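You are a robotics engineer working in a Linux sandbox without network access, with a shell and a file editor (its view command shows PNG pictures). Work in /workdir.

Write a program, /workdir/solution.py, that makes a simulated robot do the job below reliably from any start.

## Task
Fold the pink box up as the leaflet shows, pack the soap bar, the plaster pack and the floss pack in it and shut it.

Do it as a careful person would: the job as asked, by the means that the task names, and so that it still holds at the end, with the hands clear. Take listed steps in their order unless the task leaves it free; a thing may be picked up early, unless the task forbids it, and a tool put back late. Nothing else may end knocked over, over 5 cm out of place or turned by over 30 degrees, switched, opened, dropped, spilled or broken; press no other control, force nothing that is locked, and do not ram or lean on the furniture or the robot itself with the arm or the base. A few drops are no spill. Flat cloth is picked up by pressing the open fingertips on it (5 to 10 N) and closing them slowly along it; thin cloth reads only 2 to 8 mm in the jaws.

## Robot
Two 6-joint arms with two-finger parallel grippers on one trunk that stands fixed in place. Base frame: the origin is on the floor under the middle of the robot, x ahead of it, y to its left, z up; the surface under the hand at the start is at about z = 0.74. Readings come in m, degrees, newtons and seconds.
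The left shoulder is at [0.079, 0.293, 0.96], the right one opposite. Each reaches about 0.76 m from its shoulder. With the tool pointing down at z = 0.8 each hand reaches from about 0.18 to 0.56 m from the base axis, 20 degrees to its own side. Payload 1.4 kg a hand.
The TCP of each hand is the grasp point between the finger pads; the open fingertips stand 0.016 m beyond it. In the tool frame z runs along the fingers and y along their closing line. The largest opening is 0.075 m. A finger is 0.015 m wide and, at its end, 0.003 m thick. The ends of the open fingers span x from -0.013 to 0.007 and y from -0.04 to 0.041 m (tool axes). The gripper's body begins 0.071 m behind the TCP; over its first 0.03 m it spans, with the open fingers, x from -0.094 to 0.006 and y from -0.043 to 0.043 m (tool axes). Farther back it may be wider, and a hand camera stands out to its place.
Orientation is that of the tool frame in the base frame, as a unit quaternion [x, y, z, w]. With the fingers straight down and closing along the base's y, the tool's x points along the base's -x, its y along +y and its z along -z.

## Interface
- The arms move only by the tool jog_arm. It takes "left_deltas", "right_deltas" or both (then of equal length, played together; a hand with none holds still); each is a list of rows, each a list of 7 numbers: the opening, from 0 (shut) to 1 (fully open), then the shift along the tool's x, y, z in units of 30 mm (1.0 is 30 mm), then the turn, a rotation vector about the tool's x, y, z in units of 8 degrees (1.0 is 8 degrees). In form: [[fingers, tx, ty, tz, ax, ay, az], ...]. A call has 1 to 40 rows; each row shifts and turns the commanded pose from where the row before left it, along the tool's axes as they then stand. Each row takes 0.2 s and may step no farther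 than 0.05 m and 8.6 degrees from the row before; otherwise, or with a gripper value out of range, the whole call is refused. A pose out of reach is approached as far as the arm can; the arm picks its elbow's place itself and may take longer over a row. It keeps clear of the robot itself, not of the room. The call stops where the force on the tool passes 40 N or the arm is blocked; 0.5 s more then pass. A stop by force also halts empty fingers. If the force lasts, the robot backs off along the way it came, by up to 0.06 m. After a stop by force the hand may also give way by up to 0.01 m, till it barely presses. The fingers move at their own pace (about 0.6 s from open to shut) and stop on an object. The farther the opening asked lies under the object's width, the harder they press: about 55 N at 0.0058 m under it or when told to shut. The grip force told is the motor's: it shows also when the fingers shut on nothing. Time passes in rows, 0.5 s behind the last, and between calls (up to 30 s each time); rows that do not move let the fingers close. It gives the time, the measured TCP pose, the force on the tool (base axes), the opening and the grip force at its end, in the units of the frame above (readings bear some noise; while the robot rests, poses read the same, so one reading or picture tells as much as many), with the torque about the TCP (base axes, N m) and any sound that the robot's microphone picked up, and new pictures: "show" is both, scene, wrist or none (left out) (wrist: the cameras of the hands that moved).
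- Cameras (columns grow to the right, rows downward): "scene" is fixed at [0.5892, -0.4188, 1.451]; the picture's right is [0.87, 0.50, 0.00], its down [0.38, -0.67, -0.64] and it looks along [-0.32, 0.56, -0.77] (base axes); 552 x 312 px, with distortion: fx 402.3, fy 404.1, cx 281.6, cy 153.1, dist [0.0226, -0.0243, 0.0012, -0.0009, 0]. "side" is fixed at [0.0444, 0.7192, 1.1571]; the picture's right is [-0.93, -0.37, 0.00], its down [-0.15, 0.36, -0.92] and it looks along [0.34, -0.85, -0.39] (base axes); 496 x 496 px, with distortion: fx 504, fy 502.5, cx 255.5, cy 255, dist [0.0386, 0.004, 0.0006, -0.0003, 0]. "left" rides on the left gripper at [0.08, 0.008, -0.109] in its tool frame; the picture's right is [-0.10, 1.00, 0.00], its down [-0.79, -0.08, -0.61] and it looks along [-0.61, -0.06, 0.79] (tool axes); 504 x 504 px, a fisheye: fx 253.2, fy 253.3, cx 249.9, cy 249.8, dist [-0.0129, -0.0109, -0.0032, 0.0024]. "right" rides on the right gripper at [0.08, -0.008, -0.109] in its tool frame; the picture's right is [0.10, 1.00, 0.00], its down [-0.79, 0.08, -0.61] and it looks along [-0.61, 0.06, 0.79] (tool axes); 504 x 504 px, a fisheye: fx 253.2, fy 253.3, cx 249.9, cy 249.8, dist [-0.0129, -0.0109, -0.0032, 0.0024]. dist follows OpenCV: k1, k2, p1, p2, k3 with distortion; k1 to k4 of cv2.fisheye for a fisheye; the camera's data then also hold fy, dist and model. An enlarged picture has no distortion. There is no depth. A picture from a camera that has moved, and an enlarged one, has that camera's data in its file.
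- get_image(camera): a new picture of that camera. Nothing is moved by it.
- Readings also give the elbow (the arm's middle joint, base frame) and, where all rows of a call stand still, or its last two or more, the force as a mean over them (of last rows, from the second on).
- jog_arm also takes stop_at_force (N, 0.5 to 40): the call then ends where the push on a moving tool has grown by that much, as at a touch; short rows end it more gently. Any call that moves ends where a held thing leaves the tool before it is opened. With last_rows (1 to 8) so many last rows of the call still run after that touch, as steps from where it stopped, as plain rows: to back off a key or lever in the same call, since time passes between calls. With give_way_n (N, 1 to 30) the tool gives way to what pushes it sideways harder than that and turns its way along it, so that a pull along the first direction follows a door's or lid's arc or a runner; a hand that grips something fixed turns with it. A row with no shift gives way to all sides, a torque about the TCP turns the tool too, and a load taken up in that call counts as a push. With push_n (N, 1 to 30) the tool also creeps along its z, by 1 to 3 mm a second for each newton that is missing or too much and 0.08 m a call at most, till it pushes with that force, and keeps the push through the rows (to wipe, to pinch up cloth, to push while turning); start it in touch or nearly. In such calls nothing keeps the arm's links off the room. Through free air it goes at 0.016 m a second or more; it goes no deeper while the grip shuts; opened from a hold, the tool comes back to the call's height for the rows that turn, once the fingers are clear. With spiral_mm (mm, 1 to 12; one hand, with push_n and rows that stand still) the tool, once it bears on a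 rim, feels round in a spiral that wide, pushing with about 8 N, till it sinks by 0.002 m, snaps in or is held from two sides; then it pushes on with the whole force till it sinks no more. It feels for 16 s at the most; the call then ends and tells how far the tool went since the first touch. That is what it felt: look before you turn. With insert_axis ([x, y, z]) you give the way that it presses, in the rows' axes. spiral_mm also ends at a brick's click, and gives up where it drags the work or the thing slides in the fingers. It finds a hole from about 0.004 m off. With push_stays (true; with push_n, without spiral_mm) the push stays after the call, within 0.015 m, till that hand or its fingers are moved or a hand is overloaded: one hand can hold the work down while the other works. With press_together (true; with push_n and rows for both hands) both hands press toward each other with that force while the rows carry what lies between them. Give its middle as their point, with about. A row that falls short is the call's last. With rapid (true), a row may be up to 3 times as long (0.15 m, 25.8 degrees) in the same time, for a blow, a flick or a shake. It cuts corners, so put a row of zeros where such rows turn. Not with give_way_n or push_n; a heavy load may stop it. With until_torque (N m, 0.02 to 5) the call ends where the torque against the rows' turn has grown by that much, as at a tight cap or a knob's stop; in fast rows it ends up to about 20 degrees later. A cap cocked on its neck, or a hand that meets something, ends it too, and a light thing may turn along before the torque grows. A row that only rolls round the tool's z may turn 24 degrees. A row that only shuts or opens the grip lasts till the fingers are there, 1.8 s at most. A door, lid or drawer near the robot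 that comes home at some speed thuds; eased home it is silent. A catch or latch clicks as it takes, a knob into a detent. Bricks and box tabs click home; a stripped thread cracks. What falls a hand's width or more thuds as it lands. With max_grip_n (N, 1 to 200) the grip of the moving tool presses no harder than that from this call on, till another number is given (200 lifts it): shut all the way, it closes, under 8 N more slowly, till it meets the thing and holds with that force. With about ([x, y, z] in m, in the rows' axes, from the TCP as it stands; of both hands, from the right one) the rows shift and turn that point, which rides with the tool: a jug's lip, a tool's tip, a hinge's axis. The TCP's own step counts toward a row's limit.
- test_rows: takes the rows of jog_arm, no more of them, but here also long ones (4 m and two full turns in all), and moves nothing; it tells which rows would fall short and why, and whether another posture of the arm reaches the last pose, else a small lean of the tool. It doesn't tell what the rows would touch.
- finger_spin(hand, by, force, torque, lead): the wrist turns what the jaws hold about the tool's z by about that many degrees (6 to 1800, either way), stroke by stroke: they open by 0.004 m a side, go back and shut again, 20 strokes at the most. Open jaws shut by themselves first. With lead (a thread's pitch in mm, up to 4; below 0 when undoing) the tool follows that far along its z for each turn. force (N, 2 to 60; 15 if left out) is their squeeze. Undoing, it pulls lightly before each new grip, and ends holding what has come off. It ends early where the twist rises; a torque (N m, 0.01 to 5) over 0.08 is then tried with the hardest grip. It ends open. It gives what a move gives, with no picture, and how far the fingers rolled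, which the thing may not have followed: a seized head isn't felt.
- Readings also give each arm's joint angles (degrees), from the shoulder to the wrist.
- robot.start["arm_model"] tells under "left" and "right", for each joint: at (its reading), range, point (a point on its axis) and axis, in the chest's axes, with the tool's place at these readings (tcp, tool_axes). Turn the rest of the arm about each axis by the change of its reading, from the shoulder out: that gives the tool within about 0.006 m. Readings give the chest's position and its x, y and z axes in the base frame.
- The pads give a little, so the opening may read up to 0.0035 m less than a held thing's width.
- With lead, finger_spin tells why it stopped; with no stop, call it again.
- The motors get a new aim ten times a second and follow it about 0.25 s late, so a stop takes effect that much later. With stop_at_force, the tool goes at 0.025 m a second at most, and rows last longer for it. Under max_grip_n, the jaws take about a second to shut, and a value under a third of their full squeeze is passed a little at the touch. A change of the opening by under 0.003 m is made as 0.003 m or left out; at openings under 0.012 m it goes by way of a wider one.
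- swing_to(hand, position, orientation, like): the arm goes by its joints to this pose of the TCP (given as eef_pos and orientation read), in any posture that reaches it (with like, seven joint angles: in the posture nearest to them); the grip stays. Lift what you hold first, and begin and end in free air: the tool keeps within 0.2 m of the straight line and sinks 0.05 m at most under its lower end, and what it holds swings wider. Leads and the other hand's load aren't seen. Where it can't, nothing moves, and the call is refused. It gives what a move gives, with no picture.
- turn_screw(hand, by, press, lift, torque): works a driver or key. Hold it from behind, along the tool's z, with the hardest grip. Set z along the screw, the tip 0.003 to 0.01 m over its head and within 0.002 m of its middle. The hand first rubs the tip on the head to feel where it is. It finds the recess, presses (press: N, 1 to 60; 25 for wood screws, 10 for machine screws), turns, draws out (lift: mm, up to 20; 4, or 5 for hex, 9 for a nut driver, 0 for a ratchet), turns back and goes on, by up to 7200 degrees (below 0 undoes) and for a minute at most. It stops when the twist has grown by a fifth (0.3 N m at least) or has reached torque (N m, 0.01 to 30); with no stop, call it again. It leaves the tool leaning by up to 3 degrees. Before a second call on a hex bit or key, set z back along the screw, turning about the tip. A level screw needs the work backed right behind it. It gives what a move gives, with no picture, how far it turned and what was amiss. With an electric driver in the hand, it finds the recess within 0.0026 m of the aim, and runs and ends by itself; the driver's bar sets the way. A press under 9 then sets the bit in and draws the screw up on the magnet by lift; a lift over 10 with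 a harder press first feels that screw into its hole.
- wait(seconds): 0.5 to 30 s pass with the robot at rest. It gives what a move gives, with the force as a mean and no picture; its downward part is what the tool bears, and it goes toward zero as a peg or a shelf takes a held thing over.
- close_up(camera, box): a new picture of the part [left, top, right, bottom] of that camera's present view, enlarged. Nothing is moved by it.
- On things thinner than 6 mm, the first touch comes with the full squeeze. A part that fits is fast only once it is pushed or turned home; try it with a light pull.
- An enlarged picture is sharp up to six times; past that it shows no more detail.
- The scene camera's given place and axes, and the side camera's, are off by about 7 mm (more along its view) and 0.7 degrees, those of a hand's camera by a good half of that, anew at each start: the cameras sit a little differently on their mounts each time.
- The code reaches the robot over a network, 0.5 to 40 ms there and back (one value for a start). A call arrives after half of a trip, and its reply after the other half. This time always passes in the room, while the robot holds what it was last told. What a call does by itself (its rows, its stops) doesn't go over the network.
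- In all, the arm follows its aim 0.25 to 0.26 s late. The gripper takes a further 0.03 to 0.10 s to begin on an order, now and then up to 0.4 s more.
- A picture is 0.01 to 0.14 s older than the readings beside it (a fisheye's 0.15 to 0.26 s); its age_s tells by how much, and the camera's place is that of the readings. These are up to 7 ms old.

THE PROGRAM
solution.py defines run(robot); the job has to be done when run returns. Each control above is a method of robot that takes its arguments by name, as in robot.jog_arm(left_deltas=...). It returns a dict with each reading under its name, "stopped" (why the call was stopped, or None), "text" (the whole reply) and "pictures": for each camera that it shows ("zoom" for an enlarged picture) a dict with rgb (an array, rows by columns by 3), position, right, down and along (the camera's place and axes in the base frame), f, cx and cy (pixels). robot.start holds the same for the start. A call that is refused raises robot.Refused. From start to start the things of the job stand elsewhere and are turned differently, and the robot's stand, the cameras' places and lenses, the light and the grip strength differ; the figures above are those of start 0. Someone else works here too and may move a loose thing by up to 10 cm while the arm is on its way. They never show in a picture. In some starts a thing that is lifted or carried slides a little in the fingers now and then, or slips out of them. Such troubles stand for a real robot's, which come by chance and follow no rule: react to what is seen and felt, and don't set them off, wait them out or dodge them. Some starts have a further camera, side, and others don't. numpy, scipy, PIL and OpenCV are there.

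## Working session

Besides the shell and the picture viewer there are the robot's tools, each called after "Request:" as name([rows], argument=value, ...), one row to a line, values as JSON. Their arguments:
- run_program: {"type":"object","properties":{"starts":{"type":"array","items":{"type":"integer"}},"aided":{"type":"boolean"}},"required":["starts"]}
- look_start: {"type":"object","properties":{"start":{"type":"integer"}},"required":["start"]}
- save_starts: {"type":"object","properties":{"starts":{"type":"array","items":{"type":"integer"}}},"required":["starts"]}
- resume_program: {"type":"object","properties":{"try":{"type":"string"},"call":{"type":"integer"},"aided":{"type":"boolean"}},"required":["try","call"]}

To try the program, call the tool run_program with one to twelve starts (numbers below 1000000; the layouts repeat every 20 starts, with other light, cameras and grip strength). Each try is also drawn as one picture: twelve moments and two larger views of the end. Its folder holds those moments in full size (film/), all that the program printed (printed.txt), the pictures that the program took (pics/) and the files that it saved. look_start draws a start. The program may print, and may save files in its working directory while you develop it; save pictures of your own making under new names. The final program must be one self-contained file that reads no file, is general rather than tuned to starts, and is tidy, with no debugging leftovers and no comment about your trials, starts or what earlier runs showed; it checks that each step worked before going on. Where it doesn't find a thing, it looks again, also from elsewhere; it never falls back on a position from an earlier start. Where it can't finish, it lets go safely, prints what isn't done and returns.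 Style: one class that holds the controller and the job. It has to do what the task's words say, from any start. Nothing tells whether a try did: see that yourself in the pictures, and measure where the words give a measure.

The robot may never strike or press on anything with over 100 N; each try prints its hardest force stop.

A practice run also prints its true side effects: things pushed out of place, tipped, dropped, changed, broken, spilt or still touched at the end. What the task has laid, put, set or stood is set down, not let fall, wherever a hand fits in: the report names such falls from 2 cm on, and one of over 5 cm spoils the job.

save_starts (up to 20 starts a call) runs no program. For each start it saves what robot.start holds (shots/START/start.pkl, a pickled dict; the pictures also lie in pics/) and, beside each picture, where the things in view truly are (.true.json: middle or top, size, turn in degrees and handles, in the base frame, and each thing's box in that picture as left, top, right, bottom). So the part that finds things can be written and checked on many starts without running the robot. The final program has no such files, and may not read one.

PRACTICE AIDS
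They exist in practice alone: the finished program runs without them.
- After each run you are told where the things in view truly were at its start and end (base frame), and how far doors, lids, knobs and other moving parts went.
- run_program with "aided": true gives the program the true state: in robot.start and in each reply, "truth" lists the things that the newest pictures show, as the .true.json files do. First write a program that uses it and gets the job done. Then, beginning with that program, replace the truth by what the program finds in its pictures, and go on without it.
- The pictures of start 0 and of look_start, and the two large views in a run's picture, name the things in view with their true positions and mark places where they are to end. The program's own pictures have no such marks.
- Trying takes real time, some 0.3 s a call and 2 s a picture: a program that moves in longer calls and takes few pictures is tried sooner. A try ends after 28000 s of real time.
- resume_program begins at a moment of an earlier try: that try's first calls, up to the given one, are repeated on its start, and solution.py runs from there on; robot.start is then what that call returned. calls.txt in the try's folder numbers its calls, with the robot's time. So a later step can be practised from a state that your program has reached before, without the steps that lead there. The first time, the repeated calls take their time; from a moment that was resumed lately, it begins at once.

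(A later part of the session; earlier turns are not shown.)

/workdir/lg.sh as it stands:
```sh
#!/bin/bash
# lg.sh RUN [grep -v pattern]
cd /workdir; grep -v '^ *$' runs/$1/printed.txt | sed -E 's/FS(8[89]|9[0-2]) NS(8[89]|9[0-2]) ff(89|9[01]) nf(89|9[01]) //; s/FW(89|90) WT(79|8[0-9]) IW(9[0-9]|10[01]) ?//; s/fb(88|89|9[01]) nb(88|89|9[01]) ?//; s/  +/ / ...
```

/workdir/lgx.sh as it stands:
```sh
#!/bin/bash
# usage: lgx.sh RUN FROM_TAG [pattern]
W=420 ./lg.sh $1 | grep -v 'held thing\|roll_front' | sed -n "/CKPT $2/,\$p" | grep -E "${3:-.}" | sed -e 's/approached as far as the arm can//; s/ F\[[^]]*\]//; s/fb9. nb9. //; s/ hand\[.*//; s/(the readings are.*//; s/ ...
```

```bash
cd /workdir && cat src/10_arm.py src/20_see.py
```

```text
class BoxPacker:
    """Controller for the two arms, estimator of the box and of the arms' errors, and the job itself."""

    def __init__(self, robot):
        self.robot = robot
        self.reading = robot.start
        self.model = robot.start["arm_model"]
        self.chest = frame(robot.start["chest position"], np.array(robot.start["chest axes"]).T)
        self.command = {hand: self.read_pose(hand) for hand in HANDS}
        self.opening = {hand: OPENING for hand in HANDS}
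        self.joints = {hand: self.read_joints(hand) for hand in HANDS}
        self.slack = {hand: np.zeros(6) for hand in HANDS}
        self.mount = {hand: np.linalg.inv(self.read_pose(hand)) @ given_camera(robot.start["pictures"][hand])
                      for hand in HANDS}
        self.adrift, self.clicks, self.strokes = set(), 0, list(BENDS)
        self.goods, self.packed, self.carried = {}, {}, None
        self.table_edge, self.row_end, self.site = None, None, None
        self.state, self.covariance = first_belief()

    # ---------------------------------------------------------------- kinematics

    def read_pose(self, hand):
        return frame(self.reading[hand + "_eef_pos"], Rotation.from_quat(self.reading[hand + "_orientation"]).as_matrix())

    def read_joints(self, hand):
        return np.radians(self.reading[hand + "_joint angles"])[JOINTS]

    def forward(self, hand, joints):
        """Tool pose, and a point on and the direction of each joint's axis."""
        model = self.model[hand]
        pose, points, axes = self.chest, [], []
        for angle, j in zip(joints, JOINTS):
            point, axis = np.array(model["point"][j]), unit(model["axis"][j])
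            points.append(carry(pose, point))
            axes.append(pose[:3, :3] @ axis)
            rotation = exp_turn(axis * (angle - np.radians(model["at"][j])))
            pose = pose @ frame(point - rotation @ point, rotation)
        return pose @ frame(model["tcp"], np.array(model["tool_axes"]).T), np.array(points), np.array(axes)

    def inverse(self, hand, pose, seed):
        """Joint angles near the seed that give the pose; None where there are none."""
        joints = np.array(seed)
        for _ in range(25):
            now, points, axes = self.forward(hand, joints)
            miss = np.r_[pose[:3, 3] - now[:3, 3], log_turn(pose[:3, :3] @ now[:3, :3].T)]
            if np.abs(miss).max() < 2e-4:
                return joints
            jacobian = np.vstack([np.cross(axes, now[:3, 3] - points).T, axes.T])
            step = np.linalg.solve(jacobian.T @ jacobian + 1e-5 * np.eye(6), jacobian.T @ miss)
            joints = joints + step * min(1.0, 0.5 / np.abs(step).max())
        return None

    def joint_room(self, hand, joints, bent=30):
        """Degrees left to the nearest joint limit. The arm is unsteady when stretched, so the elbow has to stay bent that much."""
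        if joints is None:
            return -90.0
        low, high = np.array(self.model[hand]["range"], float)[JOINTS].T
        low[2] = max(low[2], bent)
        return min((np.degrees(joints) - low).min(), (high - np.degrees(joints)).min())

    def error_factors(self, hand, joints):
        """What each kind of joint error is multiplied by in this posture."""
        tool, points, axes = self.forward(hand, joints)
        masses = [(1.4, points[1:3].mean(0)), (1.0, points[2:4].mean(0)), (0.45, points[4]), (0.4, points[5]),
                  (0.7, carry(tool, [-0.04, 0, -0.1]))]
        torque = np.array([sum(mass * 9.81 * np.cross(UP, centre - points[j]) @ axes[j]
                               for mass, centre in masses[max(j - 1, 0):]) for j in range(6)])
        middle = np.radians([35, 35, 90, 35, 90, 0])
        return {"zero": np.ones(6), "gain": joints - middle, "sag": torque - [0, 10, 5, 0, 0, 0],
                "play": self.slack[hand], "local": np.ones(6)}

    def true_tool(self, hand, joints, about=None):
        """Where the tool truly is at these joint readings.

        With about (a point in the tool frame) also the derivative of its shift and turn by the state.
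        """
        places, factors = ARM[hand], self.error_factors(hand, joints)
        tool, points, axes = self.forward(hand, joints + sum(self.state[places[k]] * f for k, f in factors.items()))
        foot = frame(points[0], np.eye(3))
        tool = foot @ nudge(self.state[places["foot"]]) @ np.linalg.inv(foot) @ tool
        if about is None:
            return tool
        point = carry(tool, about)
        by_joint = np.vstack([np.cross(axes, point - points).T, axes.T])
        derivative = np.zeros((6, STATES))
        for kind, factor in factors.items():
            derivative[:, places[kind]] = by_joint * factor
        derivative[:, places["foot"]] = np.block([[np.eye(3), -skew(point - points[0])], [np.zeros((3, 3)), np.eye(3)]])
        return tool, derivative

    def tool(self, hand):
        return self.true_tool(hand, self.joints[hand])

    def as_read(self, hand, pose, seed):
        """The reading, and its joint angles, at which the tool truly stands at this pose."""
        aim, joints = pose, seed
        for _ in range(2):
            joints = self.inverse(hand, aim, joints)
            if joints is None:
                return aim, None
            aim = pose @ np.linalg.inv(self.true_tool(hand, joints)) @ self.forward(hand, joints)[0]
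        return aim, self.inverse(hand, aim, joints)

    def travelled(self, hand, joints):
        """Note a change of posture: the gears' play goes to one side, and local errors are forgotten."""
        change = joints - self.joints[hand]
        self.joints[hand] = joints
        self.slack[hand] = np.clip(self.slack[hand] - change / 0.005, -1, 1)
        place, keep = ARM[hand]["local"], np.exp(-np.linalg.norm(change) / 1.0)
        self.state[place] *= keep
        self.covariance[place] *= keep
        self.covariance[:, place] *= keep
        self.covariance[place, place] += np.diag((1 - keep ** 2) * np.square(ARM_PRIOR["local"]))

    def reach(self, hand, pose, bent=30):
        """Joint angles for a true pose, whatever the arm's present posture; None where there are none."""
        foot = self.forward(hand, self.joints[hand])[1][0]
        bearing = np.arctan2(pose[1, 3] - foot[1], pose[0, 3] - foot[0])
        twist = wrapped(bearing - np.arctan2(-pose[1, 0], -pose[0, 0]))
        side = 1 if hand == "right" else -1
        joints = self.as_read(hand, pose, [side * bearing, 0.6, 1.6, 0.6, 1.6, side * twist])[1]
        return joints if self.joint_room(hand, joints, bent) > 2 else None

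    def leaning(self, hand, pose):
        """The pose, leaned away from the arm's foot by as little as brings it within reach, and twisted if that won't do."""
        across = np.cross(pose[:3, 3] - self.forward(hand, self.joints[hand])[1][0], UP)
        for twist, lean in product((0, 15, -15), (0, 5, 10, 15, 20, 25, 30, 40, 50, -10, -20)):
            leaned = frame(pose[:3, 3], turn(across, lean) @ turn(UP, twist) @ pose[:3, :3])
            if self.reach(hand, leaned) is not None:
                return leaned
        raise Failed(f"the {hand} arm cannot reach {np.round(pose[:3, 3], 3).tolist()}")

    def adapted(self, hand, aim):
        """The aim, leaned if the arm cannot get there from its present posture."""
        joints = self.as_read(hand, aim.pose, self.joints[hand])[1]
        return aim if self.joint_room(hand, joints, 20) > 1 else aim._replace(pose=self.leaning(hand, aim.pose))

    # ---------------------------------------------------------------- motion

    def take_reading(self, reply):
        self.reading = reply
        self.clicks += reply.get("heard", "").count("click")
        for hand in HANDS:
            joints = self.inverse(hand, self.read_pose(hand), self.read_joints(hand))
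            self.travelled(hand, self.read_joints(hand) if joints is None else joints)
        if reply.get("stopped"):
            self.command = {hand: self.read_pose(hand) for hand in HANDS}
            self.adrift |= set(HANDS)

    def wait(self, seconds):
        self.take_reading(self.robot.wait(seconds=seconds))

    def jog(self, steps, **options):
        """Command each hand's list of (pose as read, opening), one a row. Returns whether all rows ran."""
        for first in range(0, len(next(iter(steps.values()))), 40):
            rows, poses = {hand: [] for hand in steps}, {hand: [self.command[hand]] for hand in steps}
            for hand in steps:
                for pose, width in steps[hand][first:first + 40]:
                    step = np.linalg.inv(poses[hand][-1]) @ pose
                    shift, twist = step[:3, 3], log_turn(step[:3, :3])
                    rows[hand].append([float(v) for v in (width / OPENING, *(shift / 0.03), *(np.degrees(twist) / 8))])
                    poses[hand].append(poses[hand][-1] @ nudge(np.r_[shift, twist]))
            reply = self.robot.jog_arm(**{hand + "_deltas": rows[hand] for hand in steps}, **options)
            short = re.search(r"out of reach.*?row (\d+)", reply["text"])
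            for hand in steps:
                done = int(short[1]) - 1 if short else len(rows[hand])
                self.command[hand], self.opening[hand] = poses[hand][done], rows[hand][min(done, len(rows[hand]) - 1)][0] * OPENING
            self.take_reading(reply)
            if reply["stopped"] or short:
                self.adrift |= set(steps)
                return False
        return True

    def swing(self, hand, pose):
        """Go by the joints to a true pose in free air; this also makes the commanded pose known again after a stop."""
        pose, joints = self.as_read(hand, pose, self.reach(hand, pose))
        reply = self.robot.swing_to(hand=hand, position=pose[:3, 3].tolist(), like=np.insert(np.degrees(joints), 2, 0).tolist(),
                                    orientation=Rotation.from_matrix(pose[:3, :3]).as_quat().tolist())
        self.command[hand] = pose
        self.adrift.discard(hand)
        self.take_reading(reply)

    def pressing(self, hand, joints, pushes):
        """The pose to command so that the soft joints, held at these angles, give these pushes."""
        _, points, axes = self.forward(hand, joints)
        torque = sum(np.cross(axes, point - points) @ force for force, point in pushes)
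        return self.forward(hand, joints + torque * COMPLIANCE)[0]

    def command_for(self, hand, aim):
        """The command under which the soft joints come to rest at the aim, pressing as it asks."""
        pose, joints = self.as_read(hand, aim.pose, self.joints[hand])
        if self.joint_room(hand, joints, 20) < 0.5:
            raise Failed(f"the {hand} arm cannot reach {np.round(aim.pose[:3, 3], 3).tolist()}")
        self.travelled(hand, joints)
        return self.pressing(hand, joints, aim.pushes) if aim.pushes else pose

    def move_both(self, plans, pace=30, **options):
        """Take the hands through their aims together, along straight lines, by at most pace (mm) a row."""
        steps = {hand: [(self.command[hand], self.opening[hand])] for hand in plans}
        for aims in zip(*plans.values()):
            legs = {hand: (*steps[hand][-1], self.command_for(hand, aim), aim.width) for hand, aim in zip(plans, aims)}
            gaps = np.array([gap(start, end) for start, _, end, _ in legs.values()])
            count = max(1, int(np.ceil((gaps / [pace * MM, 8]).max())))
            for hand, (start, first, end, last) in legs.items():
                steps[hand] += [(between(start, end, share), last if min(first, last) == 0 else first + share * (last - first))
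                                for share in np.arange(1, count + 1) / count]
        return self.jog({hand: rows[1:] for hand, rows in steps.items()}, **options)

    def move(self, hand, aims, pace=30, **options):
        return self.move_both({hand: aims}, pace, **options)

    def insist(self, hand, aim):
        """Go to the aim, although card that gives way between the fingers stops the arm."""
        for _ in range(8):
            if self.move(hand, [aim], 5):
                return True
            if "held thing" not in self.reading["text"]:
                break
        return False

    def settle(self, hand, aim, within=0.7 * MM):
        """Work against the joints' friction until the tool rests at the aim."""
        for _ in range(3):
            joints, (miss, tilt) = self.joints[hand], gap(aim.pose, self.tool(hand))
            wanted, commanded = self.as_read(hand, aim.pose, joints)[1], self.inverse(hand, self.command[hand], joints)
            if miss < within or wanted is None or commanded is None:
                return
            step = (wanted - joints) / max(1, miss / (6 * MM), tilt / 4)
            self.jog({hand: [(self.forward(hand, commanded + step)[0], self.opening[hand])]})

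    def follow(self, hand, aims, pace=6):
        """Go through the aims one by one, making up at each for what the load held the tool back at the last."""
        offset = np.zeros(3)
        for aim in aims:
            self.move(hand, [aim._replace(pose=frame(offset, np.eye(3)) @ aim.pose)], pace)
            offset = np.clip(offset + 0.7 * (aim.pose[:3, 3] - self.tool(hand)[:3, 3]), -15 * MM, 15 * MM)

    def jaws(self, hand, width, force=200):
        """Open or shut the fingers, squeezing with no more than the force. Returns the opening reached."""
        self.jog({hand: [(self.command[hand], min(width, OPENING))]}, max_grip_n=force)
        return self.width(hand)

    def width(self, hand):
        return self.reading[hand + "_width"] / MM

    def raised(self, hand, pose, height, out=0.0, aside=0.0):
        rise = max(0.0, self.state[2] + height * MM - pose[2, 3])
        return self.leaning(hand, frame([out, aside if hand == "left" else -aside, rise], np.eye(3)) @ pose)

    def regain(self, hand, height):
        """Lift a hand after a stop, away from the robot's body or the other arm if need be, and make its command known again."""
        for out, aside in ((0, 0), (0.05, 0), (0.03, 0.06), (0.1, 0), (0.05, 0.15)):
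            pose = self.raised(hand, self.tool(hand), height, out, aside)
            if self.move(hand, [Aim(pose, self.opening[hand], ())], 45):
                break
        self.swing(hand, pose)

    def travel(self, hand, aim, height=None):
        """Go up to the height (by default one that clears the box), across by the joints, and down to the aim."""
        height = height or (ALOFT if self.angle("back wall") > 10 else 120)
        if hand in self.adrift:
            self.regain(hand, height)
        start, end = self.raised(hand, self.tool(hand), height), self.raised(hand, aim.pose, height)
        first, last = self.reach(hand, start), self.reach(hand, end)
        count = max(1, int(np.ceil(np.abs(last - first).max() / 0.25)))
        across = [self.true_tool(hand, first + (last - first) * k / count) for k in range(1, count + 1)]
        aims = [Aim(start, self.opening[hand], ())] + [Aim(pose, aim.width, ()) for pose in across] + [aim]
        if not self.move(hand, aims, 45) or gap(self.tool(hand), aim.pose)[0] > 25 * MM:
            self.adrift.add(hand)
            raise Failed(f"the {hand} hand has not got to where it was sent")

    def ease(self, hand, rise=0, back=0):
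        """Stop pressing where the hand now is, then lift it and draw its fingers back along their length (mm)."""
        here = drawn_back(Aim(self.tool(hand), self.opening[hand], ()), 0, 0.15 * np.clip(self.reading[hand + "_force"][2], 0, 25))
        aims = [here] + [drawn_back(here, back, rise)] * bool(rise or back)
        self.move(hand, [self.adapted(hand, aim) for aim in aims], 20)

    def park(self, hand, height=None):
        side = 1 if hand == "left" else -1
        aside = side * np.clip(side * self.state[1] + 0.34, 0.39, 0.52)
        pose = frame([0.29, aside, self.state[2] + 0.24], stance(-side * 45, 5))
        if hand in self.adrift or gap(self.tool(hand), pose)[0] > 0.03:
            self.travel(hand, Aim(pose, self.opening[hand], ()), height)

    def aim(self, point, axes, width=0, finger=0, force=None, other_force=None):
        """Aim that puts a fingertip (1 or -1; 0 for their middle) at a point of the box frame.

        That fingertip presses with the force, and the opposite one with the other force.
        """
        box, point = box_frame(self.state), np.array(point, float)
        tip = TIP + finger * width / 2 * Y
        pose = box @ frame((point - axes @ tip) * MM, axes) @ np.diag([1, np.sign(self.state[HANDED]), 1, 1])
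        places = (force, point), (other_force, point - axes[:, 1] * finger * width)
        return Aim(pose, width, [(box[:3, :3] @ push, carry(box, at * MM)) for push, at in places if push is not None])

    def hand_at(self, end):
        """The hand on the side of the box's lid (1) or of its front (-1)."""
        return "left" if end * np.cos(self.state[3]) > 0 else "right"

    def within_reach(self, hand, aims, bent=30):
        return all(self.reach(hand, aim.pose, bent) is not None for aim in aims)

    def clear_of_robot(self, hand, aim, margin=3):
        """Whether the command for an aim that presses, which lies beyond the aim, keeps off the robot's plate."""
        joints = self.reach(hand, aim.pose)
        return joints is not None and self.leeway(aim._replace(pose=self.pressing(hand, joints, aim.pushes)), ROBOT_PLATE) > margin

    def fingertip(self, hand, finger=0):
        """Where a fingertip is in the box frame."""
        tip = (TIP + np.sign(self.state[HANDED]) * finger * self.width(hand) / 2 * Y) * MM
        return carry(np.linalg.inv(box_frame(self.state)) @ self.tool(hand), tip) / MM

    # ---------------------------------------------------------------- estimation

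    def absorb(self, derivative, miss, noise):
        """Kalman update with measurements that miss their prediction by this much."""
        spread = derivative @ self.covariance @ derivative.T + np.diag(np.square(noise) * np.ones(len(miss)))
        gain = np.linalg.solve(spread, derivative @ self.covariance).T
        self.state += gain @ miss
        self.covariance -= gain @ spread @ gain.T

    def expect(self, name, degrees, doubt):
        """Forget what was known of a crease, and take it to stand within doubt of these degrees."""
        place = FOLD[name]
        self.state[place] = np.radians(degrees)
        self.covariance[place], self.covariance[:, place] = 0, 0
        self.covariance[place, place] = np.radians(doubt) ** 2

    def unsettle(self, shift, degrees):
        """Allow for the box having been moved by about that much."""
        self.covariance[BOX, BOX] += np.diag([shift * MM, shift * MM, 0, np.radians(degrees)]) ** 2

    def angle(self, name):
        return np.degrees(self.state[FOLD[name]])

    def camera(self, name, picture):
        """A camera's true pose, and the derivative of its shift and turn by the state."""
        if name in FIXED:
            given, error = given_camera(picture), self.state[FIXED[name]]
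            derivative = np.zeros((6, STATES))
            derivative[:, FIXED[name]] = np.eye(6)
            return frame(given[:3, 3] + error[:3], exp_turn(error[3:]) @ given[:3, :3]), derivative
        mount = self.mount[name] @ nudge(self.state[ARM[name]["mount"]])
        tool, derivative = self.true_tool(name, self.joints[name], about=mount[:3, 3])
        pose = tool @ mount
        derivative[:, ARM[name]["mount"]] = np.kron(np.eye(2), pose[:3, :3])
        return pose, derivative

    def find_fingertips(self, hand, picture):
        """Learn how the hand's camera sits on its mount from where it shows the open fingertips."""
        bright = picture["rgb"].max(-1).astype(np.float32)
        along, across = np.arange(-26, 16, 0.25), np.arange(-18, 18, 0.25)
        place = ARM[hand]["mount"]
        for side in (-1, 1):
            tip = np.array([4.5 * MM, side * (self.reading[hand + "_width"] / 2 + 1.2 * MM), 16.5 * MM])
            mount = self.mount[hand] @ nudge(self.state[place])
            pixel = project(picture, mount, tip)
            ahead = unit(pixel - project(picture, mount, tip + np.array([0, side, -10]) * MM))
            aside = np.array([-ahead[1], ahead[0]])
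            patch = sample(bright, pixel + along[:, None, None] * ahead + across[None, :, None] * aside)
            dark, light = np.percentile(patch, [4, 70])
            labels = cv2.connectedComponents((patch < (dark + light) / 2).astype(np.uint8))[1]
            if light < 1.6 * dark or not labels[0].any():
                continue
            finger = labels == np.bincount(labels[0][labels[0] > 0]).argmax()
            end = np.nonzero(finger.any(1))[0].max()
            near_end = finger[max(end - 12, 0):end - 4]
            if end < 20 or end > len(along) - 4 or near_end.sum(1).max() > 40:
                continue
            seen = pixel + along[end] * ahead + (near_end * across).sum() / near_end.sum() * aside
            derivative = np.zeros((2, STATES))
            derivative[:, place] = np.array([project(picture, mount @ nudge(1e-4 * e), tip) - pixel for e in np.eye(6)]).T / 1e-4
            self.absorb(derivative, seen - pixel, 0.5)

    def visible_rims(self, shape, camera):
        """Sample points on the rims of the panels' faces that the camera sees."""
        poses, _ = panel_poses(shape)
        eye = camera[:3, 3]
        parts = []
        for index, (name, (points, normals, joined)) in enumerate(RIMS.items()):
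            facing = np.sign(carry(np.linalg.inv(poses[name]), eye)[2])
            keep = joined == ""
            parts.append((np.full(keep.sum(), index), points[keep] + facing * CARD / 2 * UP, normals[keep]))
        owner, points, normals = (np.concatenate(column) for column in zip(*parts))
        stack = np.array(list(poses.values()))[owner]
        room = np.einsum("nij,nj->ni", stack[:, :3, :3], points) + stack[:, :3, 3]
        seen = np.ones(len(owner), bool)
        for index, name in enumerate(PANELS):
            back = np.linalg.inv(poses[name])
            local, origin = carry(back, room), carry(back, eye)
            behind = (local[:, 2] * np.sign(origin[2]) < -CARD) & (owner != index)
            share = local[:, 2] / (local[:, 2] - origin[2] + 1e-12)
            seen &= ~(behind & on_panel(name, local + share[:, None] * (origin - local), 1.5 * MM))
        return owner[seen], points[seen], normals[seen]

    @staticmethod
    def rim_pixels(picture, camera, shape, owner, points):
        """Pixels of panel points and their derivative by the camera's pose and the box's shape."""
        poses, axes = panel_poses(shape)
        stack = np.array(list(poses.values()))[owner]
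        room = np.einsum("nij,nj->ni", stack[:, :3, :3], points) + stack[:, :3, 3]
        pixels = project(picture, camera, room)
        by_point = np.stack([project(picture, camera, room + 1e-5 * e) - pixels for e in np.eye(3)], -1) / 1e-5
        motion = np.zeros((len(room), 3, 6 + SHAPE))
        motion[:, :, :3], motion[:, :, 6:9] = -np.eye(3), np.eye(3)
        for k, e in enumerate(np.eye(3)):
            motion[:, :, 3 + k] = -np.cross(e, room - camera[:3, 3])
        motion[:, :, 9] = np.cross(UP, room - shape[:3])
        for index, name in enumerate(PANELS):
            rows = owner == index
            while name != "base":
                motion[rows, :, 6 + FOLD[name]] = np.cross(axes[name][1], room[rows] - axes[name][0])
                name = PANELS[name][0]
        return pixels, by_point @ motion

    @staticmethod
    def match_rims(layers, pixels, normals, reach):
        """Offset along each normal of the step from pink card to something else; nan where none shows."""
        offsets = np.arange(-reach - 4, reach + 4.01, 0.5)
        pinkness, light, redness = (sample(layer, pixels[:, None] + normals[:, None] * offsets[:, None]) for layer in layers)
        fits = (pinkness[:, :-16] > 0.07) & (pinkness[:, 16:] < 0.05) & (light[:, 16:] > 0.65 * light[:, :-16])
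        step = np.nan_to_num(np.where(fits, redness[:, 6:-10] - redness[:, 10:-6], 0))
        rows, best = np.arange(len(step)), step.argmax(1)
        inside = np.clip(best, 1, step.shape[1] - 2)
        a, b, c = (step[rows, inside + k] for k in (-1, 0, 1))
        fine = np.clip(0.5 * (a - c) / np.minimum(a - 2 * b + c, -1e-6), -0.5, 0.5)
        return np.where((b > 8) & (best == inside), offsets[8:-8][inside] + 0.5 * fine, np.nan)

    def fit_picture(self, name, picture):
        """Fit the box's outline to a picture and update the state."""
        rgb = cv2.GaussianBlur(picture["rgb"].astype(np.float32), (0, 0), 0.7)
        redness = rgb[..., 0] - rgb[..., 1]
        layers = redness / (rgb[..., 0] + rgb[..., 1] + 20), rgb.mean(-1), redness
        start, derivative = self.camera(name, picture)
        link = np.vstack([derivative, np.eye(SHAPE, STATES)])
        prior = link @ self.covariance @ link.T + np.diag([0.0003 ** 2] * 3 + [0.001 ** 2] * 3 + [1e-10] * SHAPE)
        firmness = np.linalg.inv(prior)
        change = np.zeros(6 + SHAPE)

        def shifted():
            return frame(start[:3, 3] + change[:3], exp_turn(change[3:6]) @ start[:3, :3]), self.state[:SHAPE] + change[6:]

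        for reach in (30, 20, 12, 6, 4, 3):
            camera, shape = shifted()
            owner, points, outward = self.visible_rims(shape, camera)
            pixels, _ = self.rim_pixels(picture, camera, shape, owner, points)
            along = self.rim_pixels(picture, camera, shape, owner, points + MM * np.cross(UP, outward))[0] - pixels
            out = self.rim_pixels(picture, camera, shape, owner, points + MM * outward)[0] - pixels
            normals = np.c_[along[:, 1], -along[:, 0]] / (np.linalg.norm(along, axis=1)[:, None] + 1e-9)
            normals *= np.sign((normals * out).sum(1))[:, None]
            found = self.match_rims(layers, pixels, normals, reach)
            good = np.isfinite(found)
            if good.sum() < 20:
                return
            owner, points, normals, targets = owner[good], points[good], normals[good], (pixels + found[:, None] * normals)[good]
            for _ in range(4):
                pixels, slope = self.rim_pixels(picture, *shifted(), owner, points)
                miss, slope = ((targets - pixels) * normals).sum(1), np.einsum("ni,nij->nj", normals, slope)
                width = max(0.7, reach / 5)
                weight = 1 / (1 + (miss / width) ** 2) / (1.5 * width) ** 2
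                evidence = slope.T @ (slope * weight[:, None])
                change += np.linalg.solve(evidence + firmness, slope.T @ (weight * miss) - firmness @ change)
        gain = self.covariance @ link.T @ firmness
        self.state += gain @ change
        self.covariance -= gain @ (prior - np.linalg.inv(evidence + firmness)) @ gain.T
        self.covariance = (self.covariance + self.covariance.T) / 2

    def view(self, name):
        """A picture taken at rest, and the true pose of its camera."""
        self.wait(0.5)
        return self.placed(name, self.robot.get_image(camera=name)["pictures"][name])

    def placed(self, name, picture):
        return View(picture, self.camera(name, picture)[0])

    def fit_view(self, name, view):
        """Fit the box to a view. Returns the misfit that is left."""
        self.fit_picture(name, view.picture)
        return misfit(self.placed(name, view.picture), self.state).sum()

    def look(self, hand, view=None):
        """Learn from a hand's camera how the box stands. Fails if it has been moved, so that the step begins anew."""
        view = view or self.view(hand)
        before = self.state.copy(), self.covariance.copy()
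        miss = self.fit_view(hand, view)
        if miss > 0.04:
            fitted, self.state, self.covariance = (self.state, self.covariance), before[0].copy(), before[1].copy()
            self.search_box([view])
            if self.fit_view(hand, view) > 0.8 * miss:
                self.state, self.covariance = fitted if miss < 0.25 else before
            if miss >= 0.25 or np.linalg.norm(self.state[:2] - before[0][:2]) > 20 * MM:
                raise Failed("the box is not where it was")
        return self.placed(hand, view.picture)

    def choose_angles(self, names, views, doubt=8):
        """Take these creases to stand as they are believed to, unless other angles fit the views clearly better."""
        def cost(angles):
            for name, degrees in zip(names, angles):
                self.expect(name, degrees, doubt if angles == believed else 8)
            return np.mean([misfit(view, self.state).sum() for view in views]) + 0.006 * (angles != believed)

        believed = tuple(map(self.angle, names))
        cost(min([believed, *product((0, 20, 40, 60, 80, 95), repeat=len(names))], key=cost))

    def inspect(self, hand, name, degrees, doubt=8):
        """Look whether a crease stands at about these degrees or has sprung back, and measure it."""
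        view = self.view(hand)
        self.expect(name, degrees, doubt)
        self.unsettle(2, 1)
        self.fit_picture(hand, view.picture)
        self.choose_angles([name], [self.placed(hand, view.picture)], doubt)
        self.unsettle(2, 1)
        self.look(hand, view)
```

```bash
cd /workdir && cat src/25_find.py src/50_job.py
```

```text
    # ---------------------------------------------------------------- finding things

    def match_box(self, views, middle, yaws, span):
        def faces_at(yaw):
            shape = self.state[:SHAPE].copy()
            shape[BOX] = *middle, yaw
            return box_faces(shape)

        return match("box", views, faces_at, middle, yaws, span, 0.4, 4 * MM)

    def search_blank(self, views, degrees):
        """Place (x, y, yaw) of the flat blank anywhere before the robot, with its yaw between these degrees."""
        middle, yaws = np.array([0.38, 0, TABLE]), np.radians(np.arange(*degrees, 4))
        return best_match(self.match_box(views, middle, yaws, 0.32), middle, yaws, 4 * MM)[0]

    def search_box(self, views):
        """Take the box to stand at the place near its last one that fits the views best."""
        for span, turns in ((0.12, np.arange(-36, 37, 6)), (0.03, np.arange(-6, 7, 3))):
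            middle, yaws = self.state[:3].copy(), self.state[3] + np.radians(turns)
            self.state[[0, 1, 3]] = best_match(self.match_box(views, middle, yaws, span), middle, yaws, 4 * MM)[0]
        self.unsettle(8, 4)

    def search_good(self, name, views, near=None, span=0.12):
        """Place (x, y, yaw) of a thing to pack, anywhere or near a place, and its score."""
        height = self.state[2] + GOODS[name][2] * MM * (1 if name == "floss pack" else 0.5)
        place, span = (np.array([0.5, 0, 0]), 0.45) if near is None else (near, span)
        for step, turns in ((3 * MM, np.arange(-90, 90, 10)), (2 * MM, np.arange(-12, 13, 4)), (MM, np.arange(-4, 5))):
            middle, yaws = np.r_[place[:2], height], place[2] + np.radians(turns)
            scores = match(name, views, lambda yaw: block_faces(name, (*middle[:2], yaw), self.state[2]), middle, yaws, span, 0.07, step)
            (place, score), span = best_match(scores, middle, yaws, step), 0.03 if step > 2 * MM else 0.01
        return place, score

    def overlook(self):
        """A picture from each hand's camera, taken high over its end of the box."""
        for end, along in ((-1, -90), (1, 170)):
            hand, (x, y, _) = self.hand_at(end), carry(box_frame(self.state), along * MM * Y)
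            pose = self.leaning(hand, frame([np.clip(x, 0.3, 0.5) + 0.05, y, self.state[2] + 0.24], stance(0, 5)))
            self.travel(hand, Aim(pose, OPENING, ()), ALOFT)
        return {hand: self.view(hand).picture for hand in HANDS}

    def try_blank(self, place, pictures):
        """Fit the blank to the hands' pictures from this place, with nothing else known. Returns the misfit that is left."""
        self.state, self.covariance = first_belief(place)
        self.unsettle(15, 3)
        for pair in 2 * list(pictures.items()):
            self.fit_picture(*pair)
        return np.mean([misfit(self.placed(*pair), self.state).sum() for pair in pictures.items()])

    def find_blank(self):
        """Find the flat blank, and see from above which way round it lies."""
        self.state, self.covariance = first_belief()
        for hand in HANDS:
            self.park(hand)
        views = [self.view(name) for name in ("scene", *HANDS)]
        for _ in range(2):
            self.state, self.covariance = first_belief(self.search_blank(views, (-90, 270)))
            pictures = self.overlook()
            views += [self.placed(*pair) for pair in pictures.items()]
            places = [self.search_blank(views, degrees) for degrees in ((-90, 90), (90, 270))]
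            miss = self.try_blank(min(places, key=lambda place: self.try_blank(place, pictures)), pictures)
            self.unsettle(3, 1)
            for hand in HANDS:
                self.park(hand, ALOFT)
            if miss < 0.02:
                return
        raise Failed("the flat pink box is not in sight")

    def find_box(self, groups):
        """Find the box from above with both hands' cameras, and see how these groups of its creases stand."""
        pictures = self.overlook()
        self.search_box([self.placed(*pair) for pair in pictures.items()])
        for _ in range(2):
            for names in groups:
                self.choose_angles(names, [self.placed(*pair) for pair in pictures.items()])
            self.unsettle(3, 1.5)
            for pair in pictures.items():
                self.fit_picture(*pair)
        miss = min(misfit(self.placed(*pair), self.state).sum() for pair in pictures.items())
        self.unsettle(2, 1)
        for hand in HANDS:
            self.park(hand, ALOFT)
        if miss > 0.15:
            raise Failed("the box is not in sight")

    def look_down(self, hand, x, y):
        """A view of the table around a place from above."""
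        pose = self.leaning(hand, frame([x - 0.1, y, self.state[2] + 0.24], stance(0, 10)))
        self.travel(hand, Aim(pose, OPENING, ()), ALOFT)
        return self.look(hand)

    def find_goods(self, names):
        """Look the table over with both hands' cameras for these things."""
        for x, spots in ((0.48, (0.22, 0.02)), (0.56, (0.32, 0.12)), (0.4, (0.32, 0.1))):
            views = []
            for hand, side in zip(HANDS, (1, -1)):
                views += [self.look_down(hand, x, side * y) for y in spots]
                self.park(hand, ALOFT)
            found = {name: self.search_good(name, views) for name in names}
            self.goods.update({name: place for name, (place, score) in found.items() if score > 1.3})
            names = [name for name, (_, score) in found.items() if score <= 1.3]
            if not names:
                return
        raise Failed(f"the {names[0]} is not in sight")

    def find_table_edge(self):
        """The table's near edge is the last dark line across the picture before the box."""
        picture = self.view("scene").picture
        self.fit_picture("scene", picture)
        middle, cells, step = np.array([0.3, 0, self.state[2]]), 200, 2 * MM
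        rgb = balanced(overhead(self.placed("scene", picture), middle, cells, step))
        pale, light = np.abs(rgb - 1).max(-1) < 0.15, rgb.mean(-1)
        drop = pale[4:-2] & pale[6:] & (light[:-6] < 0.85 * light[4:-2]) & (light[:-6] > 0)
        places = middle[0] + (np.arange(len(drop)) - cells) * step
        lines = places[(drop.sum(1) > 50) & (places < self.state[0] - 0.08)]
        self.table_edge = lines.max() if len(lines) else self.state[0] - 0.13

    def survey(self):
        self.find_table_edge()
        self.find_goods(list(GOODS))
        self.row_end = max(self.top_of(name)[:, 0].max() for name in GOODS)

    # ---------------------------------------------------------------- making room

    def top_of(self, name, place=None):
        """Points on the top of a thing to pack, where it lies or at another place."""
        x, y, yaw = self.goods[name] if place is None else place
        shares = np.linspace(-0.5, 0.5, 5)
        points = np.array(list(product(shares, shares, [1]))) * GOODS[name] * MM
        return carry(frame([x, y, self.state[2]], exp_turn(UP * yaw)), points)

    def points_on(self, panels):
        poses = panel_poses(self.state)[0]
        return np.vstack([carry(poses[name], GRIDS[name]) for name in panels])

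    def obstacles(self, but):
        """Points on the robot's plate, on the box and on the things to pack, but for one."""
        tops = [self.top_of(name, place) for name, place in {**self.goods, **self.packed}.items() if name != but]
        return np.vstack([ROBOT_PLATE, self.points_on(CREASES), *tops])

    @staticmethod
    def leeway(aim, points):
        """How far (mm) the points stay from the hand."""
        local, half = carry(np.linalg.inv(aim.pose), points) / MM, aim.width / 2
        blocks = [(-18, 7, half + 5, -1, 16), (-33, 7, half + 8, -18, -1), (-48, 7, half + 14, -30, -18), (-62, 7, half + 19, -42, -30),
                  (-94, 7, max(half + 24, 43), -86, -42), (-75, -13, 31, -190, -86), (-90, 5, 55, -250, -190), (-15, 110, 27, -141, -97)]
        return min(outside(local, (x0, -y, z0), (x1, y, z1)) for x0, x1, y, z0, z1 in blocks)

    def over_good(self, place, yaw, lean, height, width, force=None):
        """Aim that puts the fingertips at a height over a place on the table."""
        axes, point = stance(np.degrees(yaw), lean), np.r_[place[:2], self.state[2] + height * MM]
        return Aim(frame(point - axes @ TIP * MM, axes), width, () if force is None else [(force, point)])

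    def foot(self, hand):
        return self.forward(hand, self.joints[hand])[1][0][:2]

    def hands_for(self, place):
        return sorted(HANDS, key=lambda hand: np.linalg.norm(place[:2] - self.foot(hand)))

    def go_over(self, hand, aim):
        """Bring one hand over the things to pack, with the other out of the way."""
        self.park(HANDS[hand == "left"])
        self.travel(hand, aim)

    def sight(self, hand, name, sure=False):
        """Look at a thing from close by. Returns whether it lies where it was thought to; if that is sure, it is not searched for."""
        known = self.goods[name]
        place, score = self.search_good(name, [self.look(hand)], known, 0.03 if sure else 0.12)
        if score < 0.65:
            if not sure:
                self.park(hand, ALOFT)
                self.find_goods([name])
            return sure
        place[2] = known[2] + wrapped(place[2] - known[2], np.pi / 2 if name == "floss pack" else np.pi)
        self.goods[name] = place
        return np.linalg.norm(place[:2] - known[:2]) < 12 * MM and abs(place[2] - known[2]) < 0.2

    def drag_path(self, hand, name, target):
        """Aims that slide a thing to the target with two fingertips on its top; None if there are none."""
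        start, obstacles = self.goods[name], self.obstacles(name)
        way, out = target - start, start[:2] - self.foot(hand)
        push = 2.5 * np.r_[way[:2], 0] / max(np.linalg.norm(way[:2]), 0.03)

        def step(share, aside):
            yaw = np.arctan2(out[1], out[0]) + aside + (share - 0.2) * 1.35 * way[2]
            for lean in range(20, 48, 3):
                aim = self.over_good(start + share * way, yaw, lean, GOODS[name][2], GOODS[name][1] - 14, push * (share > 0) - 7 * UP)
                if self.within_reach(hand, [aim, drawn_back(aim, -15), drawn_back(aim, -10, 15)], 20):
                    return aim if min(self.leeway(drawn_back(aim, 0, up), obstacles) for up in (0, 50, 100, 150)) > 4 else None
            return None

        for aside in np.radians(ASIDES):
            path = list(takewhile(bool, (step(share, aside) for share in np.linspace(0, 1, 6))))
            if len(path) == 6:
                return path
        return None

    def dragging_hand(self, name, target):
        return next((hand for hand in self.hands_for(self.goods[name]) if self.drag_path(hand, name, target)), None)

    def drag(self, name, target):
        """Slide a thing to the target (x, y, yaw); it is left alone if it is found to lie elsewhere than was thought."""
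        hand = self.dragging_hand(name, target)
        if hand is None:
            raise Failed(f"the {name} is out of reach")
        self.go_over(hand, drawn_back(self.drag_path(hand, name, target)[0], 35, 25)._replace(width=OPENING))
        path = self.sight(hand, name) and self.drag_path(hand, name, target)
        if path:
            self.move(hand, [drawn_back(path[0], 0, 10)], 15)
            self.settle(hand, drawn_back(path[0], 0, 10), 1.5 * MM)
            self.move(hand, [drawn_back(path[0], 0)] + path, 8)
            self.goods[name] = np.r_[carry(self.tool(hand), TIP * MM)[:2], target[2]]
            self.ease(hand, 12)
            self.move(hand, [drawn_back(Aim(self.tool(hand), OPENING, ()), 30, 20)])
            self.sight(hand, name)
        return hand

    def standing_at(self, site):
        """The box's x, y and yaw in the room for a site, whose y counts toward the lid and whose yaw brings the lid nearer."""
        x, y, yaw = site
        return np.array([x, y, yaw] if self.state[HANDED] > 0 else [x, -y, np.pi - yaw])

    def room_at(self, place, stage, points):
        """How far (mm) the points are from the box's footprint at a place, and how much too near the robot it is."""
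        box = box_frame([place[0], place[1], 0, place[2], self.state[HANDED]])
        local = carry(np.linalg.inv(box), points)[:, :2] / MM
        short = max(max(least, self.table_edge) - carry(box, np.r_[point, 0] * MM)[0] for point, least in stage.outposts)
        return min(outside(local, *corners) for corners in stage.footprint), max(short / MM, 0)

    def spare(self, name):
        """How far a thing can go back toward the end of the row."""
        spare = self.row_end - self.top_of(name)[:, 0].max()
        return spare if spare > 15 * MM else 0

    def make_room(self, name, side):
        """Slide the box by a side (0: flat) to where a stage of the work has room, and first push back what lies in the way."""
        stage = STAGES[name]
        lined_up = np.vstack([self.top_of(good) + self.spare(good) * X for good in self.goods] + [np.full((1, 3), 9.0)])

        def cost(place):
            room, short = self.room_at(place, stage, lined_up)
            miss = place - self.standing_at((stage.x, stage.y, stage.swing * (place[0] - 0.32)))
            miss[2] = wrapped(miss[2])
            return np.square([*(miss / (0.02, 0.025, 0.03 if stage.swing else 0.09)), max(14 - room, 0) / 4, short / 2]).sum()

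        sites = product(stage.x + np.arange(-0.05, 0.061, 0.005), stage.y + np.arange(-0.03, 0.031, 0.015), np.radians(np.arange(0, 15) if stage.swing else np.arange(-8, 11, 2)))
        best = min(map(self.standing_at, sites), key=cost)
        for good in list(self.goods):
            for _ in range(3):
                room = self.room_at(best, stage, self.top_of(good))[0]
                if room < 8 and self.spare(good):
                    self.park(self.drag(good, self.goods[good] + min(self.spare(good), (25 - room) * MM) * X))
        for _ in range(2):
            if cost(self.state[[0, 1, 3]]) > cost(best) + 3:
                self.park(self.shift_box(side, best) if side else self.drag_blank(best))
        self.site = best

    def keep_site(self):
        """Slide the box back if it has been moved off the place where it is packed and shut."""
        miss = self.state[[0, 1, 3]] - self.site
        if np.linalg.norm(miss[:2]) > 35 * MM or abs(wrapped(miss[2])) > np.radians(4.5):
            self.make_room("lid", 1)

    # ---------------------------------------------------------------- folding

    # ---------------------------------------------------------------- the job

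    def set_up(self):
        self.find_blank()
        self.calibrate()
        self.survey()

    def back_off(self):
        """Set down what is carried, let go of the box and park the hands."""
        self.wait(0.5)
        if self.carried:
            (hand, aim), self.carried = self.carried, None
            self.travel(hand, aim, 72)
        for hand in HANDS:
            self.let_go(hand, self.width(hand) + 15)
        for hand in HANDS:
            self.park(hand, ALOFT)

    def attempt(self, step, creases, tries=5):
        """Do a step, and after a mishap find the box again and begin the step anew. Returns whether it got done."""
        for number in range(tries + 1):
            try:
                if number:
                    self.back_off()
                if number == tries:
                    break
                if number and step != self.set_up:
                    self.find_box(creases)
                step()
                return True
            except (Failed, self.robot.Refused) as trouble:
                print(f"Mishap: {trouble}.")
        return False

    def steps(self):
        """The steps of the job, each with the groups of creases that a mishap in it may leave at unknown angles."""
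        sides, ears, wings = ([[name] for name in CREASES if name.endswith(kind)] for kind in ("side", "ear", ("wing", "flap")))
        lid = [["back wall", "lid"], ["flap"]]
        return [("find the box and the things", self.set_up, []),
                ("fold the sides up", self.fold_sides, sides),
                ("fold the ears in", self.fold_ears, ears),
                ("roll the front wall", self.fold_front, [["front wall", "inner wall"]]),
                ("raise the back wall", self.raise_back, lid),
                ("fold the lid's wings and flap in", self.fold_lid, lid[:1] + wings),
                ("pack the things", self.pack, lid),
                ("shut the lid", self.shut, lid)]

    def do_job(self):
        steps = self.steps()
        for number, (_, step, creases) in enumerate(steps):
            if not self.attempt(step, creases):
                print("Not done:", "; ".join(words for words, _, _ in steps[number:]) + ".")
                return
        print("The box is folded, packed and shut.")


def run(robot):
    BoxPacker(robot).do_job()
```

```bash
cd /workdir && ./lgx.sh 087_start153 back | head -90
```

```text
915.0 #523 CKPT back: box(354 -43 7.0) BW91 LID12 FL1
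 look #526 right press_on: m[5] err[3.9 -7.8 0. ] -0.4 nb-5
 bendfit #532 m55 before [42.7 11. 0. 0. 0. ] after [42.5 11.3 0. 0. 0. ] true [42.1 11.6 -0. 0.5 1.2] tip [-1.4 -1.8 -0.9]
948.5 #543 bent near wing: box(354 -43 8.0) BW40 LID12 nw67 FL1
 bendfit #547 m14 before [42.7 14. 68. 0. 0. ] after [40. 11.2 67.8 0. 0. ] true [39.7 11.6 67.4 0.5 1.2] tip [1.1 -2. 0.4]
970.9 #558 bent near wing: box(353 -43 9.0) BW34 LID12 nw90 FL1
 bendfit #562 m1131 before [42.7 4. 92. 0. 0. ] after [42.4 3.8 92. 0. 0. ] true [34.5 11.6 90.5 0.5 1.2] tip [0.8 0.3 1. ]
979.8 #565 MISHAP Failed [fold_lid, bend, bend]: box(353 -43 9.0) BW34 LID4 nw90 FL1
Mishap: the far wing is not between the fingers.
 find_box #583 err[4.4 -4.5 0. ] -0.8 nb-4
 look #586 right press_on: m[4] err[5. -8.6 0. ] -0.6 nb-4
 bendfit #592 m228 before [36.1 1.6 91.4 0.2 2. ] after [34.9 3.3 91.2 -0.5 0.3] true [34.5 3.5 90.5 0.5 1.2] tip [-1.3 -1.6 1.8]
1045.8 #604 bent far wing: box(352 -43 9.0) BW40 LID4 fw67 nw90 FL1
 bendfit #608 m2 before [36.1 4. 91.2 67. 0.3] after [38.3 4.9 91.2 67.3 -0.3] true [40.2 3.5 90.5 66.7 1.2] tip [1.4 -1.7 -0.2]
1070.4 #620 bent far wing: box(350 -41 11.0) BW40 LID4 fw91 nw90 FL-1
 bendfit #624 m263 before [36.1 2. 91.2 92. -0.3] after [37.4 4.1 91.2 92.6 -1. ] true [39.9 3.5 90.5 91.4 -1.1] tip [1.8 -0.3 2. ]
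1094.9 #635 bent flap: box(350 -41 11.0) BW38 LID4 fw91 nw90 FL60
 find_box #646 err[5.5 -5.4 0. ] -1.6 nb-5 FL+10
1116.9 #646 CKPT lid: box(350 -41 11.0) BW38 LID4 fw91 nw90 FL60
 look #649 right hover: m[8] err[4.7 -5. 0. ] -2.0 nb-5 FL+9
 sight #649 hover True sc0.94 soap(542 -22 80) true(538 -16 750 -101)
 look #658 right put_in: m[18] err[4.4 -5.6 0. ] -1.3 nb-5 FL+6
 look #664 right put_in: m[16] err[4.7 -5.7 0. ] -1.2 nb-4 FL+5
 sight #664 put_in True sc0.95 soap(347 -15 10) true(339 -10 753 -170)
 look #668 left hover: m[0] err[4.7 -5.7 0. ] -1.2 nb-4 FL+5
 sight #668 hover True sc0.89 plas(617 124 6) true(609 132 749 6)
 look #678 left put_in: m[35] err[4.9 -6.1 0. ] -1.2 nb-4 FL+5
 look #685 left put_in: m[38] err[4.9 -6.2 0. ] -1.1 nb-4 FL+5
 sight #685 put_in True sc0.93 plas(328 -75 11) true(321 -71 752 11)
 look #689 right hover: m[0] err[4.9 -6.2 0. ] -1.1 nb-4 FL+5
 sight #689 hover True sc0.82 flos(596 -118 -10) true(596 -111 749 -100)
 look #697 right put_in: m[93, 100] err[4.9 -6. 0. ] -1.1 nb-3 FL+5
 look #704 right put_in: m[96, 95] err[3.9 -4.1 0. ] -1.1 nb-3 FL+5
 sight #704 put_in True sc0.76 flos(394 -71 7) true(394 -63 752 -79)
soap(347 -15 10) true(338 -7 753 -168) plas(328 -75 11) true(322 -73 752 11 t0) flos(394 -71 7) true(394 -63 752 -79 t0)
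1205.8 #704 CKPT packed: box(351 -43 11.0) BW38 LID4 fw91 nw90 FL60
 look #707 right hold_ridge: m[35] err[3.9 -3.9 0. ] -1.0 nb-3 FL+5
1220.4 #711 lower_lid: L[0.4 330. 93.1] box(351 -43 11.0) BW38 LID4 fw91 nw90 FL60 left hand out of reach, : row 19 (row 19: the arm would meet the robots body; short by 0.018 m and 0.0 degr
1220.4 #711 MISHAP Failed [shut, lower_lid, travel]: box(351 -43 11.0) BW38 LID4 fw91 nw90 FL60 left hand out of reach, : row 19 (row 19: the arm would meet the robots body; short by 0.018 m
Mishap: the left hand has not got to where it was sent.
1222.2 #713 let_go: L[0.2 329.5 92.9] box(351 -43 11.0) BW38 LID4 fw91 nw90 FL60 left hand out of reach, : row 1 (row 1: the arm would meet the robots body; short by 0.016 m and 0.0 degrees)
1223.8 #715 let_go: L[-0.2 329.3 91.7] box(351 -43 11.0) BW38 LID4 fw91 nw90 FL60 left hand out of reach, : row 1 (row 1: the arm would meet the robots body; short by 0.02 m and 1.0 degrees)
 find_box #731 err[4.4 -4.9 0. ] -1.0 nb-2 LID-2 FL+9
 look #734 right hold_ridge: m[39] err[4.7 -8.2 0. ] -0.3 nb-3 FL+7
1266.4 #739 lower_lid: L[1.2 327.9 93.3] box(351 -44 11.0) BW38 LID4 fw91 nw90 FL60 left hand out of reach, : row 19 (row 19: the arm would meet the robots body; short by 0.017 m and 0.0 deg
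1266.4 #739 MISHAP Failed [shut, lower_lid, travel]: box(351 -44 11.0) BW38 LID4 fw91 nw90 FL60 left hand out of reach, : row 19 (row 19: the arm would meet the robots body; short by 0.017 m
Mishap: the left hand has not got to where it was sent.
1268.2 #741 let_go: L[1.2 328.2 93. ] box(351 -44 11.0) BW38 LID4 fw91 nw90 FL60 left hand out of reach, : row 1 (row 1: the arm would meet the robots body; short by 0.015 m and 0.0 degrees)
1269.8 #743 let_go: L[0.2 326.9 92. ] box(351 -44 11.0) BW38 LID4 fw91 nw90 FL60 left hand out of reach, : row 1 (row 1: the arm would meet the robots body; short by 0.02 m and 1.0 degrees)
 find_box #759 err[4.5 -4.8 0. ] -1.1 nb-2 WT-2 LID-2 FL+8
 look #762 right hold_ridge: m[36] err[4.6 -9.2 0. ] -0.4 nb-2 WT-2 FL+7
1312.5 #768 lower_lid: L[-1.6 326. 93.9] box(351 -44 11.0) BW38 LID4 fw91 nw90 FL60 left hand out of reach, : row 19 (row 19: the arm would meet the robots body; short by 0.02 m and 0.0 degr
1312.5 #768 MISHAP Failed [shut, lower_lid, travel]: box(351 -44 11.0) BW38 LID4 fw91 nw90 FL60 left hand out of reach, : row 19 (row 19: the arm would meet the robots body; short by 0.02 m 
Mishap: the left hand has not got to where it was sent.
1314.3 #770 let_go: L[-1.7 326.2 93.4] box(351 -44 11.0) BW38 LID4 fw91 nw90 FL60 left hand out of reach, : row 1 (row 1: the arm would meet the robots body; short by 0.015 m and 0.0 degrees
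1316.0 #772 let_go: L[-2.2 326.1 93. ] box(351 -44 11.0) BW38 LID4 fw91 nw90 FL60 left hand out of reach, : row 1 (row 1: the arm would meet the robots body; short by 0.016 m and 1.0 degrees
 find_box #788 err[5.1 -4.2 0. ] -1.0 nb-2 WT-2 FL+8
 look #791 right hold_ridge: m[37] err[5.1 -7.9 0. ] -0.5 nb-2 WT-2 FL+6
1358.6 #797 lower_lid: L[0.3 326.4 92.7] box(351 -45 11.0) BW38 LID4 fw91 nw90 FL60 left hand out of reach, : row 19 (row 19: the arm would meet the robots body; short by 0.013 m and 0.0 deg
1358.6 #797 MISHAP Failed [shut, lower_lid, travel]: box(351 -45 11.0) BW38 LID4 fw91 nw90 FL60 left hand out of reach, : row 19 (row 19: the arm would meet the robots body; short by 0.013 m
Mishap: the left hand has not got to where it was sent.
1360.3 #799 let_go: L[0.6 327.3 92.7] box(351 -45 11.0) BW38 LID4 fw91 nw90 FL60 left hand out of reach, : row 1 (row 1: the arm would meet the robots body; short by 0.016 m and 1.0 degrees)
1362.0 #801 let_go: L[0.3 326.8 91.6] box(351 -45 11.0) BW38 LID4 fw91 nw90 FL60 left hand out of reach, : row 1 (row 1: the arm would meet the robots body; short by 0.018 m and 1.0 degrees)
NOT DONE end
```

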